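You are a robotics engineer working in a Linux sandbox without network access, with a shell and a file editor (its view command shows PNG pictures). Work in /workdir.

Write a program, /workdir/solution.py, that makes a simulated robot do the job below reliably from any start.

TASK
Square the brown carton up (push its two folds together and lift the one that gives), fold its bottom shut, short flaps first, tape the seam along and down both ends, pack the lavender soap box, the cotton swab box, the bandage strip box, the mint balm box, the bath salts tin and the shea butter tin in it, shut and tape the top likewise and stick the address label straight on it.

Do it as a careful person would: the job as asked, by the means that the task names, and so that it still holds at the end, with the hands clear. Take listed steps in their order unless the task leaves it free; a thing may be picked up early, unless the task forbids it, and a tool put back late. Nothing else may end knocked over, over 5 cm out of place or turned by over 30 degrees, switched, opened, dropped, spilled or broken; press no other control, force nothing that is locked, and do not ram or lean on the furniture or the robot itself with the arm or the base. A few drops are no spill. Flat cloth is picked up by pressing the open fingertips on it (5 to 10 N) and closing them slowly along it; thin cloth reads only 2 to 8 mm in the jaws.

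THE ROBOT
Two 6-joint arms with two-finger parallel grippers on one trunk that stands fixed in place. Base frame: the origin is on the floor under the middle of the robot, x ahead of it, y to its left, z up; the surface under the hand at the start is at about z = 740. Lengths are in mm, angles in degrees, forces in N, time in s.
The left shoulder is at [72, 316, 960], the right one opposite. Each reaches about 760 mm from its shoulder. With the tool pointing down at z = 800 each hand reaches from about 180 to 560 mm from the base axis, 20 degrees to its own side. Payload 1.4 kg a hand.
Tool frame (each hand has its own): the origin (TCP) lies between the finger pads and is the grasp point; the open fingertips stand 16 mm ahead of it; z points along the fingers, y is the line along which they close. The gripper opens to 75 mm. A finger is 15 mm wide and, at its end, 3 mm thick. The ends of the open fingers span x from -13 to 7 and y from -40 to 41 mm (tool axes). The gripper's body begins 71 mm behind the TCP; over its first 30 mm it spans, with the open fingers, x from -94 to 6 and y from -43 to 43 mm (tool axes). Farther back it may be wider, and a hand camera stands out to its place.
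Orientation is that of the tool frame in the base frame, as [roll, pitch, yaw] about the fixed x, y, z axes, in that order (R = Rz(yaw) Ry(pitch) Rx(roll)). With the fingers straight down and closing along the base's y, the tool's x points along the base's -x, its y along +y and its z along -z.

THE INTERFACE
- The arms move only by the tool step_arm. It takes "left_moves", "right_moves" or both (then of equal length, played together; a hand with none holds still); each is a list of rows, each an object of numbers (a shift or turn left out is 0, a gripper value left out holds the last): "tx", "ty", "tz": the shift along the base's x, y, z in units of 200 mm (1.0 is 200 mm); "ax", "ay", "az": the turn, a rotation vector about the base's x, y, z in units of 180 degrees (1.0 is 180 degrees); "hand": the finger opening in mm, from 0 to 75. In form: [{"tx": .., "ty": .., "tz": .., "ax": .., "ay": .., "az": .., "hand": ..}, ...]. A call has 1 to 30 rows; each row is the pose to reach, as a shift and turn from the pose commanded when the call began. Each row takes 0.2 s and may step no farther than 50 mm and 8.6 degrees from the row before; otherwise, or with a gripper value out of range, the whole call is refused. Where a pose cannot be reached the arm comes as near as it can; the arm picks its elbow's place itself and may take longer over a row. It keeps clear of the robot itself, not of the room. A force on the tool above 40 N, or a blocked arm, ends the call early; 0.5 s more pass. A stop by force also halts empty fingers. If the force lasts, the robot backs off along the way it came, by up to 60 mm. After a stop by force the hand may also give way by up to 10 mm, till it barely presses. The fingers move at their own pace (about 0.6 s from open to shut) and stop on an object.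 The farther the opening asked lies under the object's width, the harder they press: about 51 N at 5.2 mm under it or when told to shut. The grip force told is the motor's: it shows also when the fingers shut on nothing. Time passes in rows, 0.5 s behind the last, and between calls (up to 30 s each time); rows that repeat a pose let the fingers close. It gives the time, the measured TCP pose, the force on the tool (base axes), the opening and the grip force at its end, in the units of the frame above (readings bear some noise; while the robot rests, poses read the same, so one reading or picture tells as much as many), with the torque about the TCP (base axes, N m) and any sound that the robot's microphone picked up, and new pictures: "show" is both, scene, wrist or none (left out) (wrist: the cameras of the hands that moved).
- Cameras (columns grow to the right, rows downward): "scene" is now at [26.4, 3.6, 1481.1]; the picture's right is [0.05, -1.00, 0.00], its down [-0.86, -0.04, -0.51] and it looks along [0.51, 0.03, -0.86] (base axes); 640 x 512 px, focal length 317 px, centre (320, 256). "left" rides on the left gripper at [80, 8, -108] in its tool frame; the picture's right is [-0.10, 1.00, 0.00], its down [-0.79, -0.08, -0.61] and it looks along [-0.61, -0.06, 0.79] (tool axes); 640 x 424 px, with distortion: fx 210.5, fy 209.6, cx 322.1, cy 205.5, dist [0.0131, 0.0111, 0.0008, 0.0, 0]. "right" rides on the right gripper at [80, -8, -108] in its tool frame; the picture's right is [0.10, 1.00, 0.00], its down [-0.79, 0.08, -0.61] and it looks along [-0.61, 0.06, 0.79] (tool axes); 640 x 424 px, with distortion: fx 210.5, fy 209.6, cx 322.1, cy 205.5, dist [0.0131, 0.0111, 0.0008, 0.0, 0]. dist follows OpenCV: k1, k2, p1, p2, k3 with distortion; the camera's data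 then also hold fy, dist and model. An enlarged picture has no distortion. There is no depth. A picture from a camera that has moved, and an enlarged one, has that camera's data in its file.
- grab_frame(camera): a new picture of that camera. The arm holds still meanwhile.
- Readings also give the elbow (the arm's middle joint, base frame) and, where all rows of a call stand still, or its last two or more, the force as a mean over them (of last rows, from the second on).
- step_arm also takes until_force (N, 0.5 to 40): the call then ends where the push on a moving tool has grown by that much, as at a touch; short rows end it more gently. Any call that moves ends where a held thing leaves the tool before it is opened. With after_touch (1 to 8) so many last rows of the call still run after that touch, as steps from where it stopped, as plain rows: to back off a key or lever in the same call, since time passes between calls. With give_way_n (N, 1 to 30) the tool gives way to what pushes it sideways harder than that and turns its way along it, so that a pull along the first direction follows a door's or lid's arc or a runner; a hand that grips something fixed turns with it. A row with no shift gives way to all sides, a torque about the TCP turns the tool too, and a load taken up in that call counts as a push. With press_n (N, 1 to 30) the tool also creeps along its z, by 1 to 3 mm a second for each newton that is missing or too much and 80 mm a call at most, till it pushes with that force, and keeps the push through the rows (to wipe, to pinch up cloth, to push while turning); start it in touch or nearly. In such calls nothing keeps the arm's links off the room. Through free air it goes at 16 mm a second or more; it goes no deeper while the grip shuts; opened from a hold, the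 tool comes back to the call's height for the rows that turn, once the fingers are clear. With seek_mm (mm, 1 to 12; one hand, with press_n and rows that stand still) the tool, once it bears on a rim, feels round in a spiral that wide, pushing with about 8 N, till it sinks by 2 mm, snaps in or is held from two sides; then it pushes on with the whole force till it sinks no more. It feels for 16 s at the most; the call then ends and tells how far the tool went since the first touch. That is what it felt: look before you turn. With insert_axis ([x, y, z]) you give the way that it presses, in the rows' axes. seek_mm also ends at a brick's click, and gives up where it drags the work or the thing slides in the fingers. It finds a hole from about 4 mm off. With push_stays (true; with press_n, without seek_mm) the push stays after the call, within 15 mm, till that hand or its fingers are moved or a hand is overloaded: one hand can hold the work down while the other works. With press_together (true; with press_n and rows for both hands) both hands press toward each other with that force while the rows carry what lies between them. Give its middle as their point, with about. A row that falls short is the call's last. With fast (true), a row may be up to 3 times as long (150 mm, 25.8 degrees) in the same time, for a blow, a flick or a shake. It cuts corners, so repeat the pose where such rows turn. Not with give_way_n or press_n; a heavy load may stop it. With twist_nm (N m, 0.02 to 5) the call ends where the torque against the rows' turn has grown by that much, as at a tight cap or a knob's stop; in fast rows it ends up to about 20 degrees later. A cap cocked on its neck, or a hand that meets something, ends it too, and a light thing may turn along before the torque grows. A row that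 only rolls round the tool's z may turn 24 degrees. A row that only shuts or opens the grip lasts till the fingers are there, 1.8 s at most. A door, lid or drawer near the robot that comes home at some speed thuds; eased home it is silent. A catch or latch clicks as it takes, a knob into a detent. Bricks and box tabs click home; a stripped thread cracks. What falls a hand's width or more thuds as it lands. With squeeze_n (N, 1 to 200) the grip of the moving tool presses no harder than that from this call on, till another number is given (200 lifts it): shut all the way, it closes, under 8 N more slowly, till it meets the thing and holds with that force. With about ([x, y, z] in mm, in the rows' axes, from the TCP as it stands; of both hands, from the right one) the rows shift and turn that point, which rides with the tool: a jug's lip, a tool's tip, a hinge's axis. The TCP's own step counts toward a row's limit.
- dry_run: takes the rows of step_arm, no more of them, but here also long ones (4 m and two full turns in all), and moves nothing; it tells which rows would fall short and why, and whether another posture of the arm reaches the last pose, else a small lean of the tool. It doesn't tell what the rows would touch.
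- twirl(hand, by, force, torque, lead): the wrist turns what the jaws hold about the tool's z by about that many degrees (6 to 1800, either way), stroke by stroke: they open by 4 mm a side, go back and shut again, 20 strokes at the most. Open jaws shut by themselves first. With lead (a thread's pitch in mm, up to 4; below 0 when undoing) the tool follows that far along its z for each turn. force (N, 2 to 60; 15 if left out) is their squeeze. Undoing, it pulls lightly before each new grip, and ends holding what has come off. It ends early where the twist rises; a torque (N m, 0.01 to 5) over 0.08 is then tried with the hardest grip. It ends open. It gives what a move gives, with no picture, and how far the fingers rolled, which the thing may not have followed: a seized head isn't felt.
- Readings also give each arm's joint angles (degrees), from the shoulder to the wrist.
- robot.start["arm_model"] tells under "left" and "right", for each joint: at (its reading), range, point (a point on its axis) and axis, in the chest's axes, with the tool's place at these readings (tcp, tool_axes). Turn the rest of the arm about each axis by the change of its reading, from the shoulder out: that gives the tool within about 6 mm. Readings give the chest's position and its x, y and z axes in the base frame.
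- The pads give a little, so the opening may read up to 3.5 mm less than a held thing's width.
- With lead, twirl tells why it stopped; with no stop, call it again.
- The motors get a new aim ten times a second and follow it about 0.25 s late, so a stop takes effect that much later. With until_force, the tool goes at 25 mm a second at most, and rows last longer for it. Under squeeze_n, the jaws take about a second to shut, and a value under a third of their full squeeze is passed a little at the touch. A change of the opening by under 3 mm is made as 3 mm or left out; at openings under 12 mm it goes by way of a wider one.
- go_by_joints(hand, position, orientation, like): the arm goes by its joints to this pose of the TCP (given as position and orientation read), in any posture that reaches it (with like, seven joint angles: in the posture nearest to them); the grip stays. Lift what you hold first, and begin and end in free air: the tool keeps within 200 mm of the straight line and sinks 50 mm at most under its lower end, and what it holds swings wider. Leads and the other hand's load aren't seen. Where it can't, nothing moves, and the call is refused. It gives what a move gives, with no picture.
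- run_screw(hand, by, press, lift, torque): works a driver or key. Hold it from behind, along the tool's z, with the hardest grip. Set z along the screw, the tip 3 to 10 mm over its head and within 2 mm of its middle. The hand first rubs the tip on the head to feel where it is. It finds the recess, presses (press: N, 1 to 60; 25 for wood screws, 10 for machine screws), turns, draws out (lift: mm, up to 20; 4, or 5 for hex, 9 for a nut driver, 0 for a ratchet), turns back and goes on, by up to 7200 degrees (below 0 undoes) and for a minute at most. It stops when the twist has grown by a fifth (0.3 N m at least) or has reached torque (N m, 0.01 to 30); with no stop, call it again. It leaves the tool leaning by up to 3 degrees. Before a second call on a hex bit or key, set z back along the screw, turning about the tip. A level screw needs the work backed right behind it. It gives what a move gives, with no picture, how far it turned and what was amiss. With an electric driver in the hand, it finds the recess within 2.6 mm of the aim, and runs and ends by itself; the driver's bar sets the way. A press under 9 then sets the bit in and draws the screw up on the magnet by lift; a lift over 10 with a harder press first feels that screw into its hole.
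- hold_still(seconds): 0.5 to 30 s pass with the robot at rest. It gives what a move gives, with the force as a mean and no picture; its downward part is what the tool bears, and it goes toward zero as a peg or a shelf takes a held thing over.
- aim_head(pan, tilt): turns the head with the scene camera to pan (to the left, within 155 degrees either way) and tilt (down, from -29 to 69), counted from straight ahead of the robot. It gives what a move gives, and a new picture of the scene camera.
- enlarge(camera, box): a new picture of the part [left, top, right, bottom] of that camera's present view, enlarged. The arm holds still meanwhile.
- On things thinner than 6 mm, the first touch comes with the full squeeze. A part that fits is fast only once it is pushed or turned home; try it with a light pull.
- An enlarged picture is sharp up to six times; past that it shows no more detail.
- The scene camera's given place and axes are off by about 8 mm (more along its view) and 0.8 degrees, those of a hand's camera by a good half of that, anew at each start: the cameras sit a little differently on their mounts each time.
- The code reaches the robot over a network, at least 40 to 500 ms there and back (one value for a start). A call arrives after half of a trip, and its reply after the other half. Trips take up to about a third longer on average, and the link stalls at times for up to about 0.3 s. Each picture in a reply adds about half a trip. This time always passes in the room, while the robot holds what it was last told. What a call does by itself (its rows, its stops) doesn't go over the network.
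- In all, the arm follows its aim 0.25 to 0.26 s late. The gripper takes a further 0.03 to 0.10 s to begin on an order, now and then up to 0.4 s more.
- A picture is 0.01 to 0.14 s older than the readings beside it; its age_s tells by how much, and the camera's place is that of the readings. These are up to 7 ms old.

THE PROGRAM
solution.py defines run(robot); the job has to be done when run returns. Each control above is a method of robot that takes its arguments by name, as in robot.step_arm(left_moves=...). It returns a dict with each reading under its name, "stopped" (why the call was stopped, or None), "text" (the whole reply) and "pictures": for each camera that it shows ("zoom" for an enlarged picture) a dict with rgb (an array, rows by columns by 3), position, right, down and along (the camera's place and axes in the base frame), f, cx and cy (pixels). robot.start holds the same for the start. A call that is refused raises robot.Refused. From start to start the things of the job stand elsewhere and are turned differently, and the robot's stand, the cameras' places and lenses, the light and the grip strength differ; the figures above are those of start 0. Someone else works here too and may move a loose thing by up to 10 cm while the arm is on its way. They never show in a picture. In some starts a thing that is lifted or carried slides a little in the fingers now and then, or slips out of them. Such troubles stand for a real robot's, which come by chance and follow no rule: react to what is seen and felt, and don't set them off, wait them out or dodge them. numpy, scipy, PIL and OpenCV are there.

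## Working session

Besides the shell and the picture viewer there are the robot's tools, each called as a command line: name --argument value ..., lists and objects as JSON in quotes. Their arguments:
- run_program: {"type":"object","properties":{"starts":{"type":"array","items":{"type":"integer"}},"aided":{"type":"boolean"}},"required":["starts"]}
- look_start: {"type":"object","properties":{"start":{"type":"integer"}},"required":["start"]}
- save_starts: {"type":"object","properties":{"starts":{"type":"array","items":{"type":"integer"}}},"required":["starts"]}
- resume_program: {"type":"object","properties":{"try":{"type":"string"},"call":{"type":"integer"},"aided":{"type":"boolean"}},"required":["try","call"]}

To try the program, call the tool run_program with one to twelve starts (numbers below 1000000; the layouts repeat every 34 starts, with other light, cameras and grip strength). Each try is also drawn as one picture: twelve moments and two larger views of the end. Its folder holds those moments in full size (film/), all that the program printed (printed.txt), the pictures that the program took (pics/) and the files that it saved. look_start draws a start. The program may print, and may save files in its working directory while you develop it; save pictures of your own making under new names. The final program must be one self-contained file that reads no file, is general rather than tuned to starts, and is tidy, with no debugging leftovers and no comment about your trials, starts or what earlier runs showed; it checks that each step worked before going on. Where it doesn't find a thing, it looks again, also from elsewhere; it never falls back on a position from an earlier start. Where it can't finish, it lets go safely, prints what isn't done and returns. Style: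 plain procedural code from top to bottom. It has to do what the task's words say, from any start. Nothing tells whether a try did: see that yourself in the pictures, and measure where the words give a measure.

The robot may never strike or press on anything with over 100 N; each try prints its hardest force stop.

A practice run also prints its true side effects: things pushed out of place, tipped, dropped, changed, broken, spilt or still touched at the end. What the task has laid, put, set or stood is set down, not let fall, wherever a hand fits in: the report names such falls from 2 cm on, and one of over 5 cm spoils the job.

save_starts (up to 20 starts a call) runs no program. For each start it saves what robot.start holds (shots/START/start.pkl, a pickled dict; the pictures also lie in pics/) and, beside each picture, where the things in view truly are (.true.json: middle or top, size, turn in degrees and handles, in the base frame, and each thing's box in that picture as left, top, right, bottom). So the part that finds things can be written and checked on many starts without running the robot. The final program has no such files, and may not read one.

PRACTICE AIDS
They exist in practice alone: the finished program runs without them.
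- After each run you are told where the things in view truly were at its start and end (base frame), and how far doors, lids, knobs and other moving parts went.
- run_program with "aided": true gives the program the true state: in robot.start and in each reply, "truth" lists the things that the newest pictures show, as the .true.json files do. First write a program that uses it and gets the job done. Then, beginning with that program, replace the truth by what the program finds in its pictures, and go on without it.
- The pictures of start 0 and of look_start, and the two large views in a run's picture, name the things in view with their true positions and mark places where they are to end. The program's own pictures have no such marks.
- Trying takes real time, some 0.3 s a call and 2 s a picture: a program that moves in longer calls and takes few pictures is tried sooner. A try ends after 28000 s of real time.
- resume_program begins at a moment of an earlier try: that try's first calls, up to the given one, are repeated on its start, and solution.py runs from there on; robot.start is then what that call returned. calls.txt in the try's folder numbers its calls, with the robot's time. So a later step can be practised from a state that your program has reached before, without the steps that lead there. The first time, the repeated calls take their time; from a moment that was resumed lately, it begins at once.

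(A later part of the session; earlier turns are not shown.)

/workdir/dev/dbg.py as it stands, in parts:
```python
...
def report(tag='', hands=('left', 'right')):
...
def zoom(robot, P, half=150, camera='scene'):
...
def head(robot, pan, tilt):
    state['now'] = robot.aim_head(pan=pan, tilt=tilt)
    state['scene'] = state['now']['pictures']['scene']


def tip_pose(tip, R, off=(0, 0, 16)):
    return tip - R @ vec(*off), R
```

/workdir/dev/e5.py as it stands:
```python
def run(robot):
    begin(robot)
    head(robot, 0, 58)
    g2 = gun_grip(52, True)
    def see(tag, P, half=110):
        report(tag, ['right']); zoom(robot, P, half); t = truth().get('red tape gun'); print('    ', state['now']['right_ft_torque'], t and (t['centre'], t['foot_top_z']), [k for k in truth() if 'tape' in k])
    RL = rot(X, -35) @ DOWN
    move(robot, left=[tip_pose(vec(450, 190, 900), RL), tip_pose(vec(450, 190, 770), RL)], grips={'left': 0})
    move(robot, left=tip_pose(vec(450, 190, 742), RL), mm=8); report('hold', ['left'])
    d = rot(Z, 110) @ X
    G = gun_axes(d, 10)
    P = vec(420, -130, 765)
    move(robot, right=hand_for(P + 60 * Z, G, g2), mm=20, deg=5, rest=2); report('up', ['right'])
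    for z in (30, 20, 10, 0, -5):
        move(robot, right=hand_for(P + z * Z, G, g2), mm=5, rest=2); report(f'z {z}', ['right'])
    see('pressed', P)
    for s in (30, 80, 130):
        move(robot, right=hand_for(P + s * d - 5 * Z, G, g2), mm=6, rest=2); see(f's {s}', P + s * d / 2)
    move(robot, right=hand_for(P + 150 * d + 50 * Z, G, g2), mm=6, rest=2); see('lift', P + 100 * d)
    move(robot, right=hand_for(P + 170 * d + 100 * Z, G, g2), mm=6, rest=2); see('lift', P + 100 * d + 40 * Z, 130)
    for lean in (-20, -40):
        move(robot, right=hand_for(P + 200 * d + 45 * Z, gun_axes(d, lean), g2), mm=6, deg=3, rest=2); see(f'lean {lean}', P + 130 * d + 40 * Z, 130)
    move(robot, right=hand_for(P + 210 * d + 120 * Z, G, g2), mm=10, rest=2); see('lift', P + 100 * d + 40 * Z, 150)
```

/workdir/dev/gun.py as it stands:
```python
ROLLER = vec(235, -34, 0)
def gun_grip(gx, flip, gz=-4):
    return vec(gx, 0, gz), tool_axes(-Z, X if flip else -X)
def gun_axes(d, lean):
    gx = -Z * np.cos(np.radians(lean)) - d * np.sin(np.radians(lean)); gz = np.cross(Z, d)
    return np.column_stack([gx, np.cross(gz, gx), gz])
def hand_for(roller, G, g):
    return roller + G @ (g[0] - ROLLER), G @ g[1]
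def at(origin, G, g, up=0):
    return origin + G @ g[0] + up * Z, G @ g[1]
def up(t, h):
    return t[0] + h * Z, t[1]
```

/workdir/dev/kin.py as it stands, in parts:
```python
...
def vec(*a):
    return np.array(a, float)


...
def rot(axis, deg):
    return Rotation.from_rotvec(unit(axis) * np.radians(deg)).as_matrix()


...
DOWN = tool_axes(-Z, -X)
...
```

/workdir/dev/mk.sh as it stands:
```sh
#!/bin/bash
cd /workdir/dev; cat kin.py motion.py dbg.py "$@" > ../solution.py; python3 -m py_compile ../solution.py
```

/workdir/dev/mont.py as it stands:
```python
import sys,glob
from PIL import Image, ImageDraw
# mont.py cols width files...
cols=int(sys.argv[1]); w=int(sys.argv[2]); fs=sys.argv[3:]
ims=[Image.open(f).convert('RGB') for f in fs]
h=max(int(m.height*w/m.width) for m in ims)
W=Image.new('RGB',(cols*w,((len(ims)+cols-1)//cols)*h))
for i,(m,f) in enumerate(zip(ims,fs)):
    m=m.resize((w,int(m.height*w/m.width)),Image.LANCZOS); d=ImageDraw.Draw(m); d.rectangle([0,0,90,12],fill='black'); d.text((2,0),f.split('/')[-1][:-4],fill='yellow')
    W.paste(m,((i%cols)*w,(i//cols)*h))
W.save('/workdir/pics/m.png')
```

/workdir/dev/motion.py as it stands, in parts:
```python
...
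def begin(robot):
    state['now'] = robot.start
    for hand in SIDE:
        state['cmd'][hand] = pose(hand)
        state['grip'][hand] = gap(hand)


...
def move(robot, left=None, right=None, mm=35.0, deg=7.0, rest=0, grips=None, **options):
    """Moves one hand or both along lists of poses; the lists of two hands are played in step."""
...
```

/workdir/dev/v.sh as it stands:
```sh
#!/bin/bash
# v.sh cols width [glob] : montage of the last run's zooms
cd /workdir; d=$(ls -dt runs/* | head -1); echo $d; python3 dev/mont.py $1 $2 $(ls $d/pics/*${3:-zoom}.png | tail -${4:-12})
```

resume_program --try "012_start0" --call 24 --aided true

```text
start 0: the program ran to its end; ended at 94 s after 26 calls; force stops 1, the hardest at 48 N; side effects: cp gun is still touched; care carton left is still touched; picture: runs/013_start0/film.png
truly, at the start (base frame, mm): brown carton middle [428.0, 104.0, 742.0], turned -101.0 degrees; lavender soap box middle [505.0, 297.0, 763.0], turned 178.0 degrees; brown carton inside top [387.0, 111.0, 818.0], turned -101.0 degrees; cotton swab box middle [395.0, 300.0, 764.0], turned 178.0 degrees; bandage strip box middle [507.0, 382.0, 762.0], turned 178.0 degrees; mint balm box middle [397.0, 385.0, 766.0], turned 178.0 degrees; bath salts tin middle [510.0, 462.0, 773.0], turned 178.0 degrees; shea butter tin middle [400.0, 465.0, 766.0], turned 178.0 degrees; address label middle [480.0, -398.0, 824.0], turned -90.0 degrees; brown carton back bottom flap middle [316.0, -28.0, 751.0], turned to 0.0 degrees (shut 90.0, open 0.0); brown carton right bottom flap middle [313.0, -63.0, 744.0], turned to -0.0 degrees (shut 90.0, open 0.0); brown carton front bottom flap middle [343.0, 120.0, 742.0], turned to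 0.0 degrees (shut 90.0, open 0.0); brown carton back wall middle [401.0, -44.0, 751.0], turned to 178.0 degrees (shut 90.0, open 0.0); brown carton left bottom flap middle [354.0, 153.0, 748.0], turned to 0.0 degrees (shut 90.0, open 0.0); brown carton left wall middle [435.0, 138.0, 748.0], turned to 2.0 degrees (shut 90.0, open 0.0); brown carton back top flap middle [485.0, -60.0, 751.0], turned to 0.0 degrees (shut 90.0, open 0.0)
truly, at the end (base frame, mm): brown carton middle [428.0, 100.0, 742.0], turned -101.0 degrees; lavender soap box middle [505.0, 297.0, 763.0], turned 178.0 degrees; brown carton inside top [386.0, 108.0, 818.0], turned -101.0 degrees; cotton swab box middle [395.0, 300.0, 764.0], turned 178.0 degrees; bandage strip box middle [507.0, 382.0, 762.0], turned 178.0 degrees; mint balm box middle [397.0, 385.0, 766.0], turned 178.0 degrees; bath salts tin middle [510.0, 462.0, 773.0], turned 178.0 degrees; shea butter tin middle [400.0, 465.0, 766.0], turned 178.0 degrees; address label middle [480.0, -398.0, 824.0], turned -90.0 degrees; brown carton left wall middle [434.0, 135.0, 748.0], turned to 2.0 degrees (shut 90.0, open 0.0); red tape gun middle [353.0, 49.0, 1050.0], turned -59.0 degrees; brown carton left top flap middle [515.0, 120.0, 748.0], turned to 0.0 degrees (shut 90.0, open 0.0); brown carton left bottom flap middle [353.0, 150.0, 748.0], turned to 0.0 degrees (shut 90.0, open 0.0); brown carton front bottom flap middle [343.0, 116.0, 742.0], turned to 0.0 degrees (shut 90.0, open 0.0); toiletries work board middle [453.0, 388.0, 744.0], turned 178.0 degrees; brown carton back wall middle [400.0, -47.0, 751.0], turned to 178.0 degrees (shut 90.0, open 0.0)
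truly, parts that move: brown carton back bottom flap turns from 90 (shut) to 0 (open) degrees: 0 at the start, 0 to 0 on the way, 0 at the end; brown carton right bottom flap turns from 90 (shut) to 0 (open) degrees: -0 at the start, -0 to -0 on the way, -0 at the end; brown carton front bottom flap turns from 90 (shut) to 0 (open) degrees: 0 at the start, 0 to 0 on the way, 0 at the end; brown carton back wall turns from 90 (shut) to 0 (open) degrees: 178 at the start, 178 to 178 on the way, 178 at the end; brown carton left bottom flap turns from 90 (shut) to 0 (open) degrees: 0 at the start, 0 to 0 on the way, 0 at the end; brown carton left wall turns from 90 (shut) to 0 (open) degrees: 2 at the start, 2 to 2 on the way, 2 at the end; brown carton back top flap turns from 90 (shut) to 0 (open) degrees: 0 at the start, 0 to 0 on the way, 0 at the end; brown carton front top flap turns from 90 (shut) to 0 (open) degrees: 0 at the start, 0 to 0 on the way, 0 at the end
[52.6] hold | l p[450. 198. 763.] e[-0. -1.  8.] a[-1.  0.  1.] F[-0.  6. 11.] g0
[54.4] up | r p[ 426. -129. 1008.] e[ 2.  1. -3.] a[1. 1. 1.] F[ 2.  2. -4.] g22
[56.7] z 30 | r p[ 424. -127.  978.] e[-1.  3. -3.] a[1. 1. 1.] F[-0. -0. -1.] g22
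[58.3] z 20 | r p[ 423. -128.  968.] e[-1.  3. -3.] a[1. 1. 1.] F[ 0.  0. -1.] g22
[59.8] z 10 | r p[ 423. -126.  959.] e[-1.  4. -3.] a[1. 1. 1.] F[ 0. -1. -2.] g22
[61.3] z 0 | r p[ 424. -128.  948.] e[-0.  2. -4.] a[1. 1. 1.] F[-0.  1. -2.] g22
[62.7] z -5 | r p[ 424. -128.  943.] e[-1.  2. -3.] a[1. 1. 1.] F[ 0.  0. -2.] g22
[62.7] pressed | r p[ 424. -128.  943.] e[-1.  2. -3.] a[1. 1. 1.] F[ 0.  0. -2.] g22
     [0.1, 0.14, -0.06] ([421.0, -150.0, 918.0], [757.0, 1080.0]) ['red tape gun']
[65.4] s 30 | r p[ 415. -100.  944.] e[ 1.  2. -2.] a[1. 1. 1.] F[ 0. -0. -3.] g22
     [0.11, 0.05, 0.04] ([413.0, -123.0, 919.0], [757.0, 1081.0]) ['red tape gun']
[68.7] s 80 | r p[398. -53. 947.] e[1. 2. 1.] a[ 0. -0.  1.] F[-1. -2. -2.] g22
     [0.17, 0.06, 0.01] ([396.0, -76.0, 922.0], [760.0, 1084.0]) ['red tape gun']
[72.1] s 130 | r p[382.  -6. 952.] e[3. 2. 6.] a[ 0. -1.  1.] F[-0. -2. -3.] g22
     [0.16, 0.08, 0.04] ([381.0, -29.0, 926.0], [763.0, 1088.0]) ['red tape gun']
[75.6] lift | r p[ 376.   12. 1004.] e[3. 2. 3.] a[ 0. -1.  1.] F[ 1. -0. -7.] g22
     [0.18, 0.01, 0.01] ([374.0, -10.0, 977.0], [814.0, 1139.0]) ['red tape gun']
[78.8] lift | r p[ 370.   31. 1055.] e[3. 2. 4.] a[ 0. -1.  1.] F[ 0. -0. -6.] g22
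     [0.21, 0.02, 0.05] ([367.0, 10.0, 1026.0], [864.0, 1189.0]) ['red tape gun']
[83.9] lean -20 | r p[390. -30. 970.] e[ 2. -1. -0.] a[-2. -1. -1.] F[ 0.  1. -3.] g22
     [-0.03, 0.02, -0.03] ([380.0, -35.0, 937.0], [772.0, 1102.0]) ['red tape gun']
[87.6] lean -40 | r p[406. -77. 925.] e[ 1. -1. -4.] a[-3.  1. -2.] F[ 0.  1. -1.] g22
     [-0.11, -0.01, 0.0] ([391.0, -69.0, 894.0], [732.0, 1055.0]) ['red tape gun']
[93.2] lift | r p[ 356.   70. 1079.] e[3. 3. 8.] a[ 0. -2.  1.] F[-1. -3. -4.] g22
     [0.19, 0.06, 0.05] ([353.0, 49.0, 1050.0], [887.0, 1213.0]) ['red tape gun']
```

```bash
cd /workdir; dev/v.sh 3 520 zoom 9; cat $(ls -dt runs/* | head -1)/printed.txt | head -8 | cut -c1-200
```

```text
runs/013_start0
[52.6] hold | l p[450. 198. 763.] e[-0. -1.  8.] a[-1.  0.  1.] F[-0.  6. 11.] g0
[54.4] up | r p[ 426. -129. 1008.] e[ 2.  1. -3.] a[1. 1. 1.] F[ 2.  2. -4.] g22
[56.7] z 30 | r p[ 424. -127.  978.] e[-1.  3. -3.] a[1. 1. 1.] F[-0. -0. -1.] g22
[58.3] z 20 | r p[ 423. -128.  968.] e[-1.  3. -3.] a[1. 1. 1.] F[ 0.  0. -1.] g22
[59.8] z 10 | r p[ 423. -126.  959.] e[-1.  4. -3.] a[1. 1. 1.] F[ 0. -1. -2.] g22
[61.3] z 0 | r p[ 424. -128.  948.] e[-0.  2. -4.] a[1. 1. 1.] F[-0.  1. -2.] g22
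[62.7] z -5 | r p[ 424. -128.  943.] e[-1.  2. -3.] a[1. 1. 1.] F[ 0.  0. -2.] g22
[62.7] pressed | r p[ 424. -128.  943.] e[-1.  2. -3.] a[1. 1. 1.] F[ 0.  0. -2.] g22
```

View /workdir/pics/m.png

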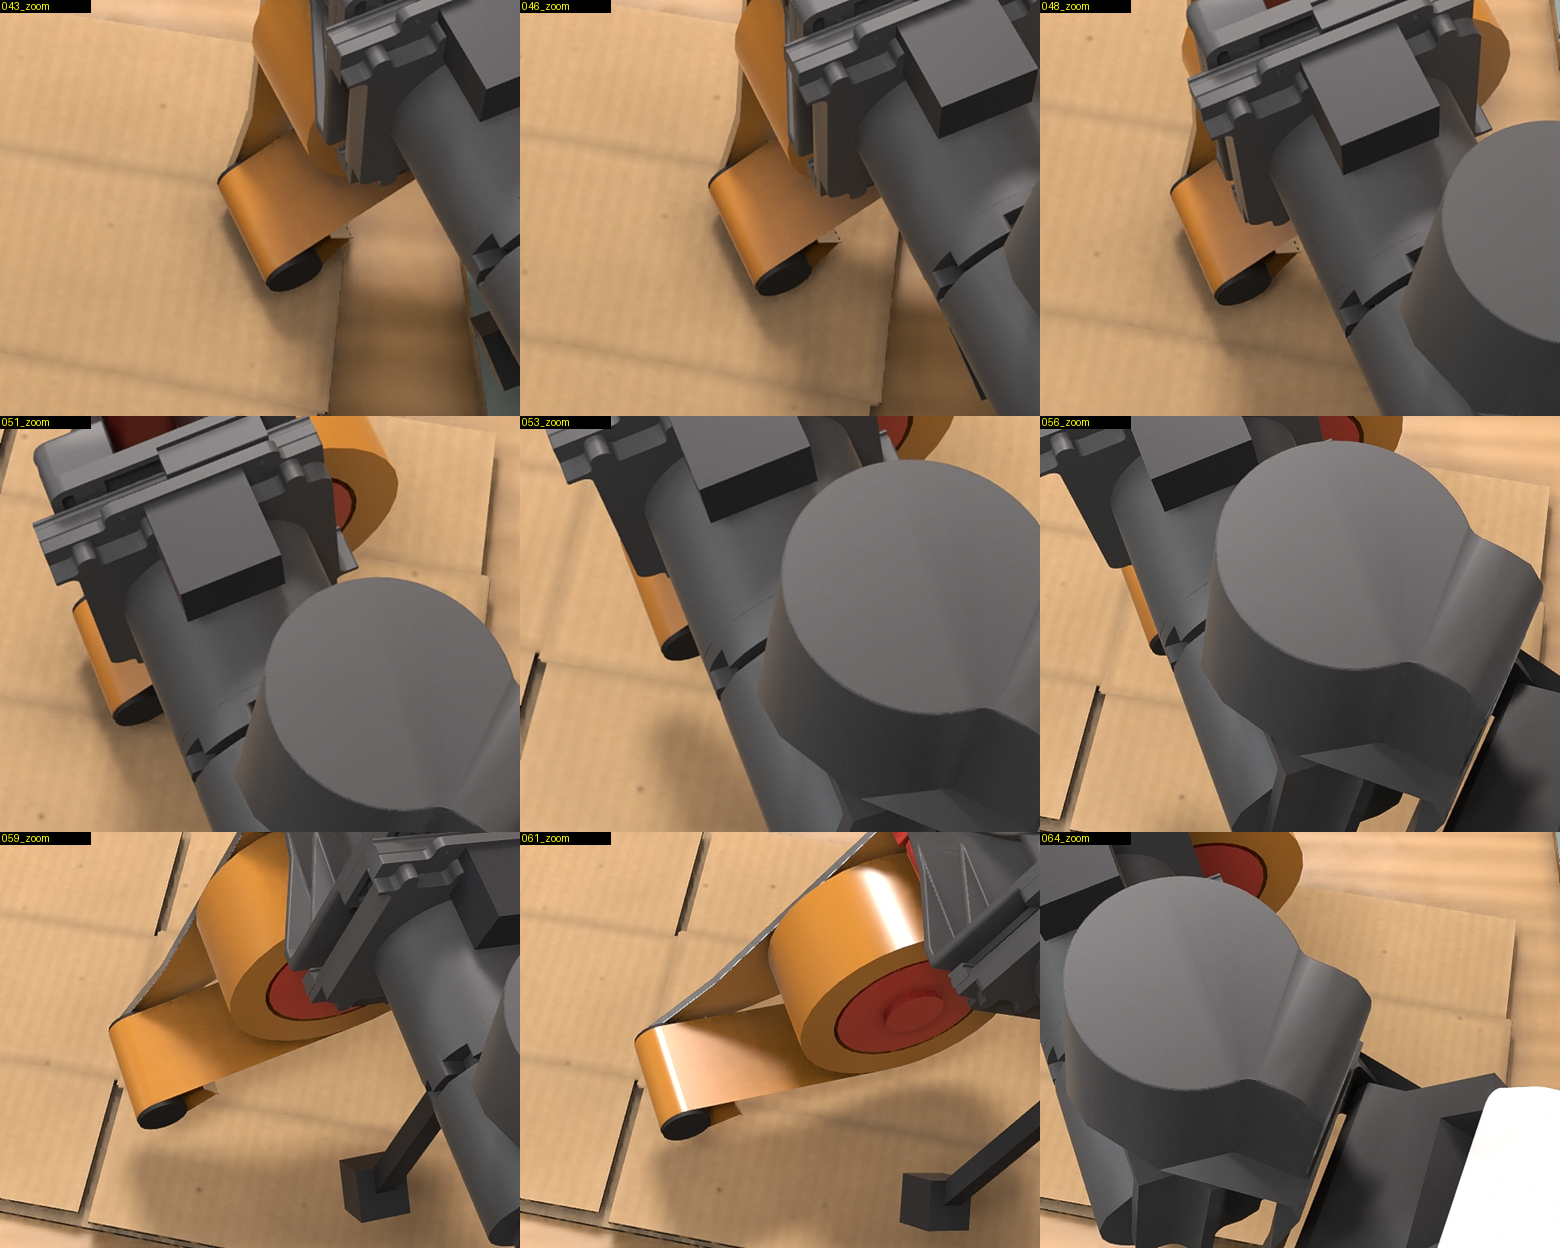

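```bash
cd /workdir/dev; python3 - <<'E'
s=open('e5.py').read()
s=s.replace("for z in (30, 20, 10, 0, -5):","for z in (-5, -10, -15, -20, -25):").replace("s * d - 5 * Z","s * d - 25 * Z").replace("P = vec(420, -130, 765)","P = vec(420, -120, 765)").replace("for s in (30, 80, 130)","for s in (30, 60, 90)")
s=s.replace("P + 150 * d + 50 * Z","P + 110 * d + 20 * Z").replace("P + 170 * d + 100 * Z, G","P + 150 * d + 40 * Z, gun_axes(d, -5)").replace("P + 200 * d + 45 * Z","P + 160 * d + 20 * Z").replace("for lean in (-20, -40)","for lean in (-20, -40, -55)").replace("P + 210 * d + 120 * Z, G","P + 160 * d + 120 * Z, gun_axes(d, -40)")
s=s.replace("P + 100 * d","P + 60 * d").replace("P + 130 * d","P + 80 * d")
open('e5.py','w').write(s)
E
./mk.sh gun.py e5.py
```

```text
(no output)
```

resume_program --try "012_start0" --call 24 --aided true

```text
start 0: the program ran to its end; ended at 92 s after 28 calls; force stops 0; side effects: cp gun is still touched; care carton left is still touched; picture: runs/014_start0/film.png
truly, at the start (base frame, mm): brown carton middle [428.0, 104.0, 742.0], turned -101.0 degrees; lavender soap box middle [505.0, 297.0, 763.0], turned 178.0 degrees; brown carton inside top [387.0, 111.0, 818.0], turned -101.0 degrees; cotton swab box middle [395.0, 300.0, 764.0], turned 178.0 degrees; bandage strip box middle [507.0, 382.0, 762.0], turned 178.0 degrees; mint balm box middle [397.0, 385.0, 766.0], turned 178.0 degrees; bath salts tin middle [510.0, 462.0, 773.0], turned 178.0 degrees; shea butter tin middle [400.0, 465.0, 766.0], turned 178.0 degrees; address label middle [480.0, -398.0, 824.0], turned -90.0 degrees; brown carton back bottom flap middle [316.0, -28.0, 751.0], turned to 0.0 degrees (shut 90.0, open 0.0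); brown carton right bottom flap middle [313.0, -63.0, 744.0], turned to -0.0 degrees (shut 90.0, open 0.0); brown carton front bottom flap middle [343.0, 120.0, 742.0], turned to 0.0 degrees (shut 90.0, open 0.0); brown carton back wall middle [401.0, -44.0, 751.0], turned to 178.0 degrees (shut 90.0, open 0.0); brown carton left bottom flap middle [354.0, 153.0, 748.0], turned to 0.0 degrees (shut 90.0, open 0.0); brown carton left wall middle [435.0, 138.0, 748.0], turned to 2.0 degrees (shut 90.0, open 0.0); brown carton back top flap middle [485.0, -60.0, 751.0], turned to 0.0 degrees (shut 90.0, open 0.0)
truly, at the end (base frame, mm): brown carton middle [428.0, 101.0, 742.0], turned -101.0 degrees; lavender soap box middle [505.0, 297.0, 763.0], turned 178.0 degrees; brown carton inside top [387.0, 108.0, 818.0], turned -101.0 degrees; cotton swab box middle [395.0, 300.0, 764.0], turned 178.0 degrees; bandage strip box middle [507.0, 382.0, 762.0], turned 178.0 degrees; mint balm box middle [397.0, 385.0, 766.0], turned 178.0 degrees; bath salts tin middle [510.0, 462.0, 773.0], turned 178.0 degrees; shea butter tin middle [400.0, 465.0, 766.0], turned 178.0 degrees; address label middle [480.0, -398.0, 824.0], turned -90.0 degrees; brown carton left wall middle [434.0, 135.0, 748.0], turned to 2.0 degrees (shut 90.0, open 0.0); red tape gun middle [405.0, -95.0, 968.0], turned 109.0 degrees; brown carton left top flap middle [515.0, 120.0, 748.0], turned to 0.0 degrees (shut 90.0, open 0.0); brown carton left bottom flap middle [353.0, 150.0, 748.0], turned to 0.0 degrees (shut 90.0, open 0.0); brown carton front top flap middle [513.0, 85.0, 742.0], turned to 0.0 degrees (shut 90.0, open 0.0); brown carton front bottom flap middle [343.0, 117.0, 742.0],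 turned to 0.0 degrees (shut 90.0, open 0.0); toiletries work board middle [453.0, 388.0, 744.0], turned 178.0 degrees
truly, parts that move: brown carton back bottom flap turns from 90 (shut) to 0 (open) degrees: 0 at the start, 0 to 0 on the way, 0 at the end; brown carton right bottom flap turns from 90 (shut) to 0 (open) degrees: -0 at the start, -0 to -0 on the way, -0 at the end; brown carton front bottom flap turns from 90 (shut) to 0 (open) degrees: 0 at the start, 0 to 0 on the way, 0 at the end; brown carton back wall turns from 90 (shut) to 0 (open) degrees: 178 at the start, 178 to 178 on the way, 178 at the end; brown carton left bottom flap turns from 90 (shut) to 0 (open) degrees: 0 at the start, 0 to 0 on the way, 0 at the end; brown carton left wall turns from 90 (shut) to 0 (open) degrees: 2 at the start, 2 to 2 on the way, 2 at the end; brown carton back top flap turns from 90 (shut) to 0 (open) degrees: 0 at the start, 0 to 0 on the way, 0 at the end; brown carton front top flap turns from 90 (shut) to 0 (open) degrees: 0 at the start, 0 to 0 on the way, 0 at the end
[52.7] hold | l p[449. 197. 763.] e[-1. -2.  8.] a[-1.  1.  0.] F[-3.  6. 12.] g0
[54.5] up | r p[ 426. -119. 1009.] e[ 2.  1. -2.] a[1. 1. 1.] F[ 1.  2. -5.] g22
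[58.2] z -5 | r p[ 424. -118.  944.] e[-0.  2. -2.] a[0. 1. 1.] F[ 1.  0. -1.] g22
[59.5] z -10 | r p[ 424. -119.  939.] e[-0.  1. -2.] a[0. 1. 1.] F[-0.  1. -1.] g22
[60.9] z -15 | r p[ 424. -117.  937.] e[0. 3. 0.] a[1. 1. 1.] F[-1. -0.  0.] g22
[62.2] z -20 | r p[ 425. -118.  937.] e[1. 2. 5.] a[ 1. -0.  1.] F[-0. -1. -0.] g22
[63.5] z -25 | r p[ 426. -117.  936.] e[ 1.  3. 10.] a[ 2. -1.  1.] F[-1. -1.  2.] g22
[63.5] pressed | r p[ 426. -117.  936.] e[ 1.  3. 10.] a[ 2. -1.  1.] F[-1. -1.  2.] g22
     [0.02, 0.19, 0.03] ([424.0, -139.0, 913.0], [751.0, 1074.0]) ['red tape gun']
[66.2] s 30 | r p[417. -90. 937.] e[ 3.  2. 11.] a[ 2. -1.  1.] F[-1. -2.  1.] g22
     [0.09, 0.03, 0.02] ([416.0, -113.0, 913.0], [751.0, 1075.0]) ['red tape gun']
[68.7] s 60 | r p[406. -61. 937.] e[ 3.  2. 11.] a[ 2. -1.  1.] F[-0. -2.  0.] g22
     [0.09, 0.16, 0.01] ([406.0, -84.0, 913.0], [750.0, 1075.0]) ['red tape gun']
[71.5] s 90 | r p[396. -33. 938.] e[ 2.  3. 12.] a[ 2. -2.  1.] F[-0. -2.  0.] g22
     [0.07, 0.15, 0.05] ([395.0, -55.0, 913.0], [750.0, 1075.0]) ['red tape gun']
[74.7] lift | r p[389. -14. 974.] e[2. 2. 3.] a[ 0. -1.  1.] F[ 1.  0. -7.] g22
     [0.2, 0.01, 0.05] ([387.0, -37.0, 948.0], [785.0, 1110.0]) ['red tape gun']
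[76.8] lift | r p[390. -23. 986.] e[1. 1. 2.] a[-1. -1. -0.] F[ 1.  3. -6.] g22
     [0.08, -0.07, -0.03] ([384.0, -36.0, 955.0], [797.0, 1113.0]) ['red tape gun']
[80.0] lean -20 | r p[404. -58. 946.] e[ 2. -0.  0.] a[-2.  0. -1.] F[-0.  1. -1.] g22
     [-0.08, 0.02, -0.01] ([394.0, -62.0, 914.0], [748.0, 1079.0]) ['red tape gun']
[83.7] lean -40 | r p[ 418. -105.  902.] e[ 0. -1. -1.] a[-2.  1. -2.] F[ 0.  0. -2.] g22
     [-0.14, -0.07, -0.04] ([402.0, -98.0, 872.0], [710.0, 1034.0]) ['red tape gun']
[87.0] lean -55 | r p[ 426. -128.  865.] e[-1. -0.  3.] a[-2.  0. -3.] F[-0. -0. -2.] g22
     [-0.14, -0.1, 0.0] ([405.0, -112.0, 840.0], [693.0, 987.0]) ['red tape gun']
[91.5] lift | r p[ 419. -103.  999.] e[ 1. -0. -4.] a[-1.  1. -2.] F[-2. -2. -3.] g22
     [-0.05, -0.01, 0.01] ([405.0, -95.0, 968.0], [809.0, 1127.0]) ['red tape gun']
```

```bash
cd /workdir; dev/v.sh 3 520 zoom 9
```

```text
runs/014_start0
```

View /workdir/pics/m.png

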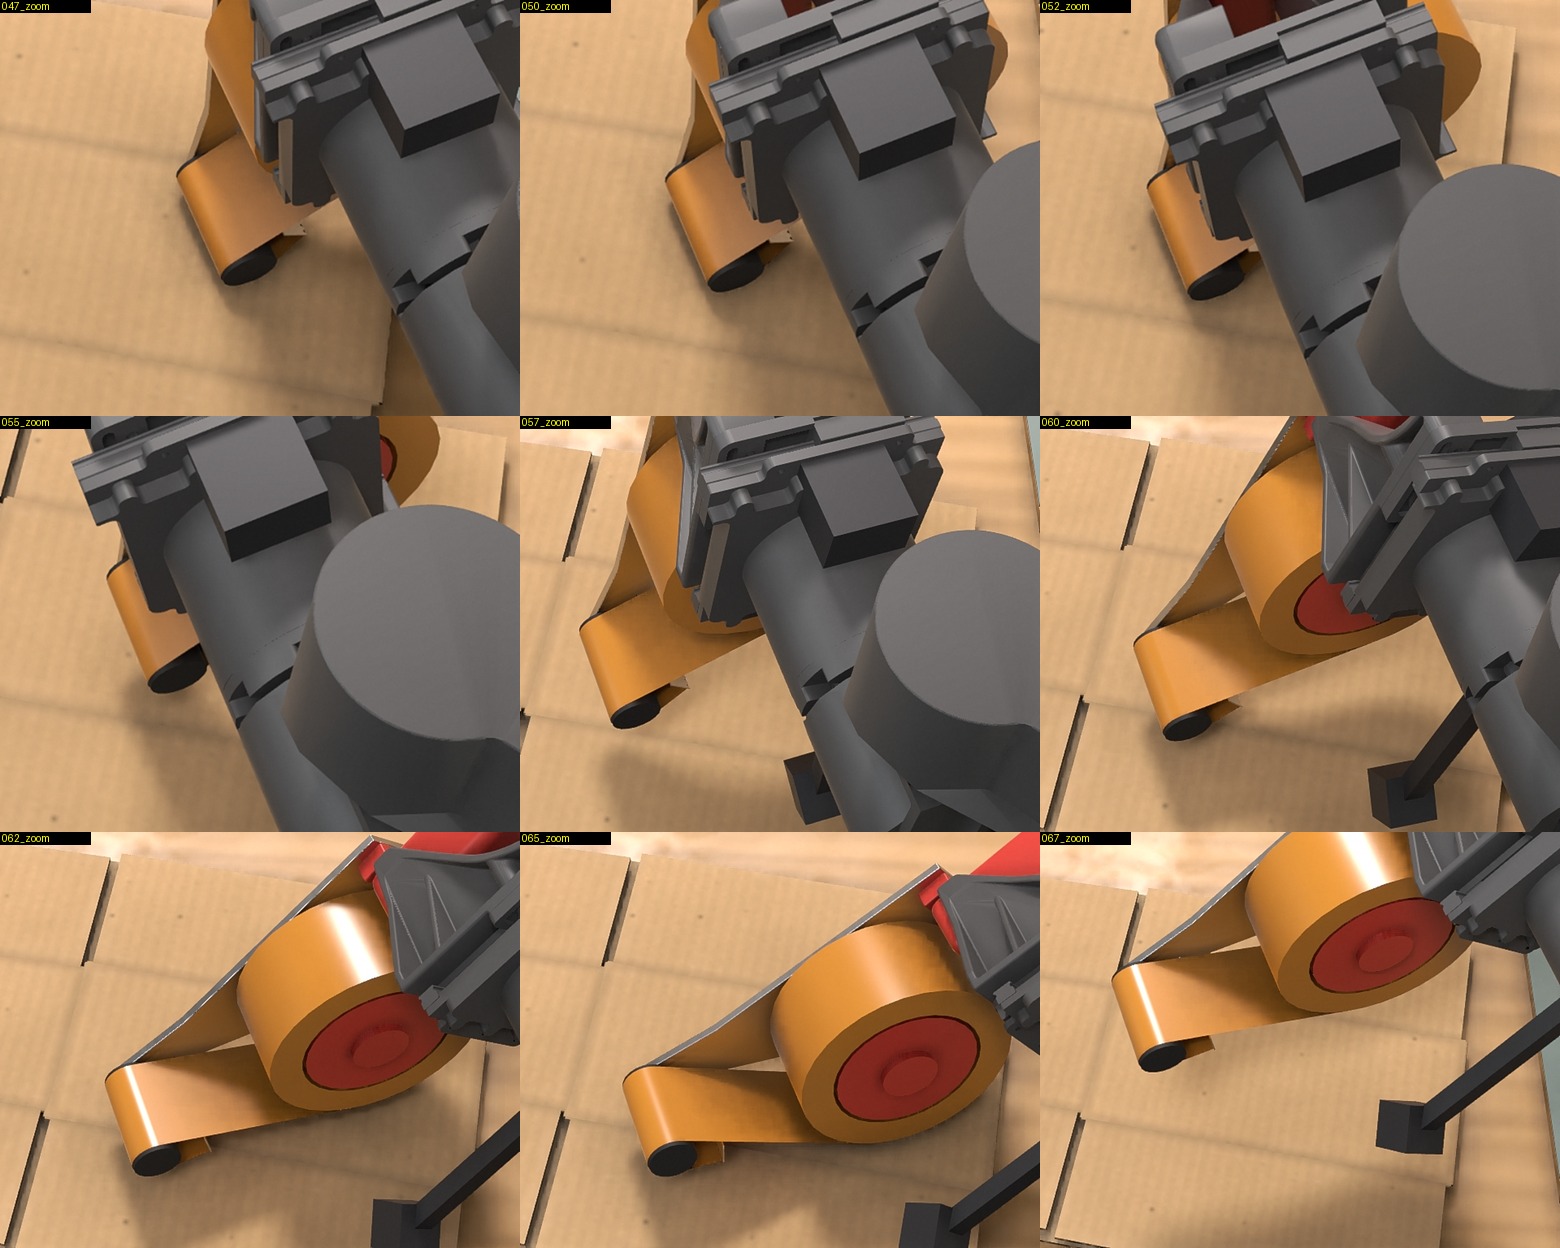

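```bash
cd /workdir
cd dev; cat > e5.py <<'E'
def run(robot):
    begin(robot)
    head(robot, 0, 58)
    g2 = gun_grip(45, True)
    def see(tag, P, half=110):
        report(tag, ['right']); zoom(robot, P, half)
    RL = rot(X, -35) @ DOWN
    move(robot, left=[tip_pose(vec(530, 170, 900), RL), tip_pose(vec(530, 170, 770), RL)], grips={'left': 0})
    move(robot, left=tip_pose(vec(530, 170, 742), RL), mm=8)
    d = rot(Z, 100) @ X
    for lean, P, n in ((50, vec(470, -140, 765), 70), (-28, vec(400, -120, 765), 70), (20, vec(430, 70, 765), 70)):
        G = gun_axes(d, lean)
        move(robot, right=hand_for(P + 60 * Z, G, g2), mm=20, deg=5, rest=2); report('up', ['right'])
        move(robot, right=hand_for(P - 50 * Z, G, g2), mm=8, rest=2); see('pressed', P)
        move(robot, right=hand_for(P + n * d - 50 * Z, G, g2), mm=6, rest=2); see('drawn', P + 30 * d)
        move(robot, right=hand_for(P + (n + 20) * d + 50 * Z, gun_axes(d, min(lean, 0)), g2), mm=8, deg=4, rest=2); see('lift', P + 40 * d + 20 * Z, 150)
E
./mk.sh gun.py e5.py
```

```text
(no output)
```

resume_program --try "012_start0" --call 24 --aided true

```text
start 0: the program ran to its end; ended at 103 s after 24 calls; force stops 0; side effects: cp gun is still touched; care carton left top is still touched; picture: runs/015_start0/film.png
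truly, at the start (base frame, mm): brown carton middle [428.0, 104.0, 742.0], turned -101.0 degrees; lavender soap box middle [505.0, 297.0, 763.0], turned 178.0 degrees; brown carton inside top [387.0, 111.0, 818.0], turned -101.0 degrees; cotton swab box middle [395.0, 300.0, 764.0], turned 178.0 degrees; bandage strip box middle [507.0, 382.0, 762.0], turned 178.0 degrees; mint balm box middle [397.0, 385.0, 766.0], turned 178.0 degrees; bath salts tin middle [510.0, 462.0, 773.0], turned 178.0 degrees; shea butter tin middle [400.0, 465.0, 766.0], turned 178.0 degrees; address label middle [480.0, -398.0, 824.0], turned -90.0 degrees; brown carton back bottom flap middle [316.0, -28.0, 751.0], turned to 0.0 degrees (shut 90.0, open 0.0); brown carton right bottom flap middle [313.0, -63.0, 744.0], turned to -0.0 degrees (shut 90.0, open 0.0); brown carton front bottom flap middle [343.0, 120.0, 742.0], turned to 0.0 degrees (shut 90.0, open 0.0); brown carton back wall middle [401.0, -44.0, 751.0], turned to 178.0 degrees (shut 90.0, open 0.0); brown carton left bottom flap middle [354.0, 153.0, 748.0], turned to 0.0 degrees (shut 90.0, open 0.0); brown carton left wall middle [435.0, 138.0, 748.0], turned to 2.0 degrees (shut 90.0, open 0.0); brown carton back top flap middle [485.0, -60.0, 751.0], turned to 0.0 degrees (shut 90.0, open 0.0)
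truly, at the end (base frame, mm): brown carton middle [428.0, 103.0, 742.0], turned -101.0 degrees; lavender soap box middle [505.0, 297.0, 763.0], turned 178.0 degrees; brown carton inside top [387.0, 110.0, 819.0], turned -101.0 degrees; cotton swab box middle [395.0, 300.0, 764.0], turned 178.0 degrees; bandage strip box middle [507.0, 382.0, 762.0], turned 178.0 degrees; mint balm box middle [397.0, 385.0, 766.0], turned 178.0 degrees; bath salts tin middle [510.0, 462.0, 773.0], turned 178.0 degrees; shea butter tin middle [400.0, 465.0, 766.0], turned 178.0 degrees; address label middle [480.0, -398.0, 824.0], turned -90.0 degrees; brown carton left top flap middle [516.0, 122.0, 748.0], turned to 0.4 degrees (shut 90.0, open 0.0); red tape gun middle [419.0, 110.0, 977.0], turned -14.0 degrees; brown carton front top flap middle [513.0, 86.0, 742.0], turned to -0.0 degrees (shut 90.0, open 0.0); brown carton left wall middle [435.0, 137.0, 748.0], turned to 2.0 degrees (shut 90.0, open 0.0); brown carton left bottom flap middle [354.0, 152.0, 748.0], turned to 0.0 degrees (shut 90.0, open 0.0); brown carton front bottom flap middle [343.0, 119.0, 742.0], turned to 0.0 degrees (shut 90.0, open 0.0); toiletries work board middle [453.0, 388.0, 744.0], turned 178.0 degrees
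truly, parts that move: brown carton back bottom flap turns from 90 (shut) to 0 (open) degrees: 0 at the start, 0 to 0 on the way, 0 at the end; brown carton right bottom flap turns from 90 (shut) to 0 (open) degrees: -0 at the start, -0 to -0 on the way, -0 at the end; brown carton front bottom flap turns from 90 (shut) to 0 (open) degrees: 0 at the start, 0 to 0 on the way, 0 at the end; brown carton back wall turns from 90 (shut) to 0 (open) degrees: 178 at the start, 178 to 178 on the way, 178 at the end; brown carton left bottom flap turns from 90 (shut) to 0 (open) degrees: 0 at the start, 0 to 0 on the way, 0 at the end; brown carton left wall turns from 90 (shut) to 0 (open) degrees: 2 at the start, 2 to 2 on the way, 2 at the end; brown carton back top flap turns from 90 (shut) to 0 (open) degrees: 0 at the start, 0 to 0.5 on the way, 0.5 at the end; brown carton front top flap turns from 90 (shut) to 0 (open) degrees: 0 at the start, 0 to 0 on the way, -0 at the end
[56.5] up | r p[455. -16. 978.] e[2. 1. 5.] a[1. 1. 3.] F[-1. -3. -2.] g22
[60.5] pressed | r p[456. -14. 883.] e[ 3.  3. 20.] a[-5. -2.  4.] F[-0.  1.  7.] g22
[64.4] drawn | r p[446.  53. 889.] e[ 5.  2. 26.] a[-4. -3.  3.] F[-1. -3.  6.] g22
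[70.8] lift | r p[ 466.  -81. 1006.] e[2. 3. 1.] a[-1. -1.  0.] F[ 1.  2. -6.] g22
[74.1] up | r p[ 427. -236.  976.] e[ 2.  1. -1.] a[-0.  1. -2.] F[ 2.  0. -6.] g22
[78.0] pressed | r p[ 428. -234.  886.] e[ 3.  3. 19.] a[ 4. -2. -2.] F[0. 1. 7.] g22
[82.0] drawn | r p[ 416. -163.  887.] e[ 4.  5. 20.] a[ 5. -2. -2.] F[ 0. -2. 10.] g22
[86.0] lift | r p[ 409. -147.  964.] e[-0.  1. -2.] a[-1.  0. -1.] F[ 1. -1. -7.] g22
[90.1] up | r p[ 432.  104. 1024.] e[4. 1. 8.] a[ 1. -2.  2.] F[-3. -2. -3.] g22
[94.1] pressed | r p[432. 108. 939.] e[ 4.  5. 34.] a[ 5. -5.  2.] F[-1. -2.  7.] g22
[97.9] drawn | r p[422. 175. 940.] e[ 6.  2. 35.] a[ 5. -5.  1.] F[-1. -5.  7.] g22
[102.2] lift | r p[ 428.  126. 1012.] e[ 4. -0.  6.] a[-1. -2.  0.] F[ 2.  4. -5.] g22
```

```bash
cd /workdir; dev/v.sh 3 520 zoom 9
```

```text
runs/015_start0
```

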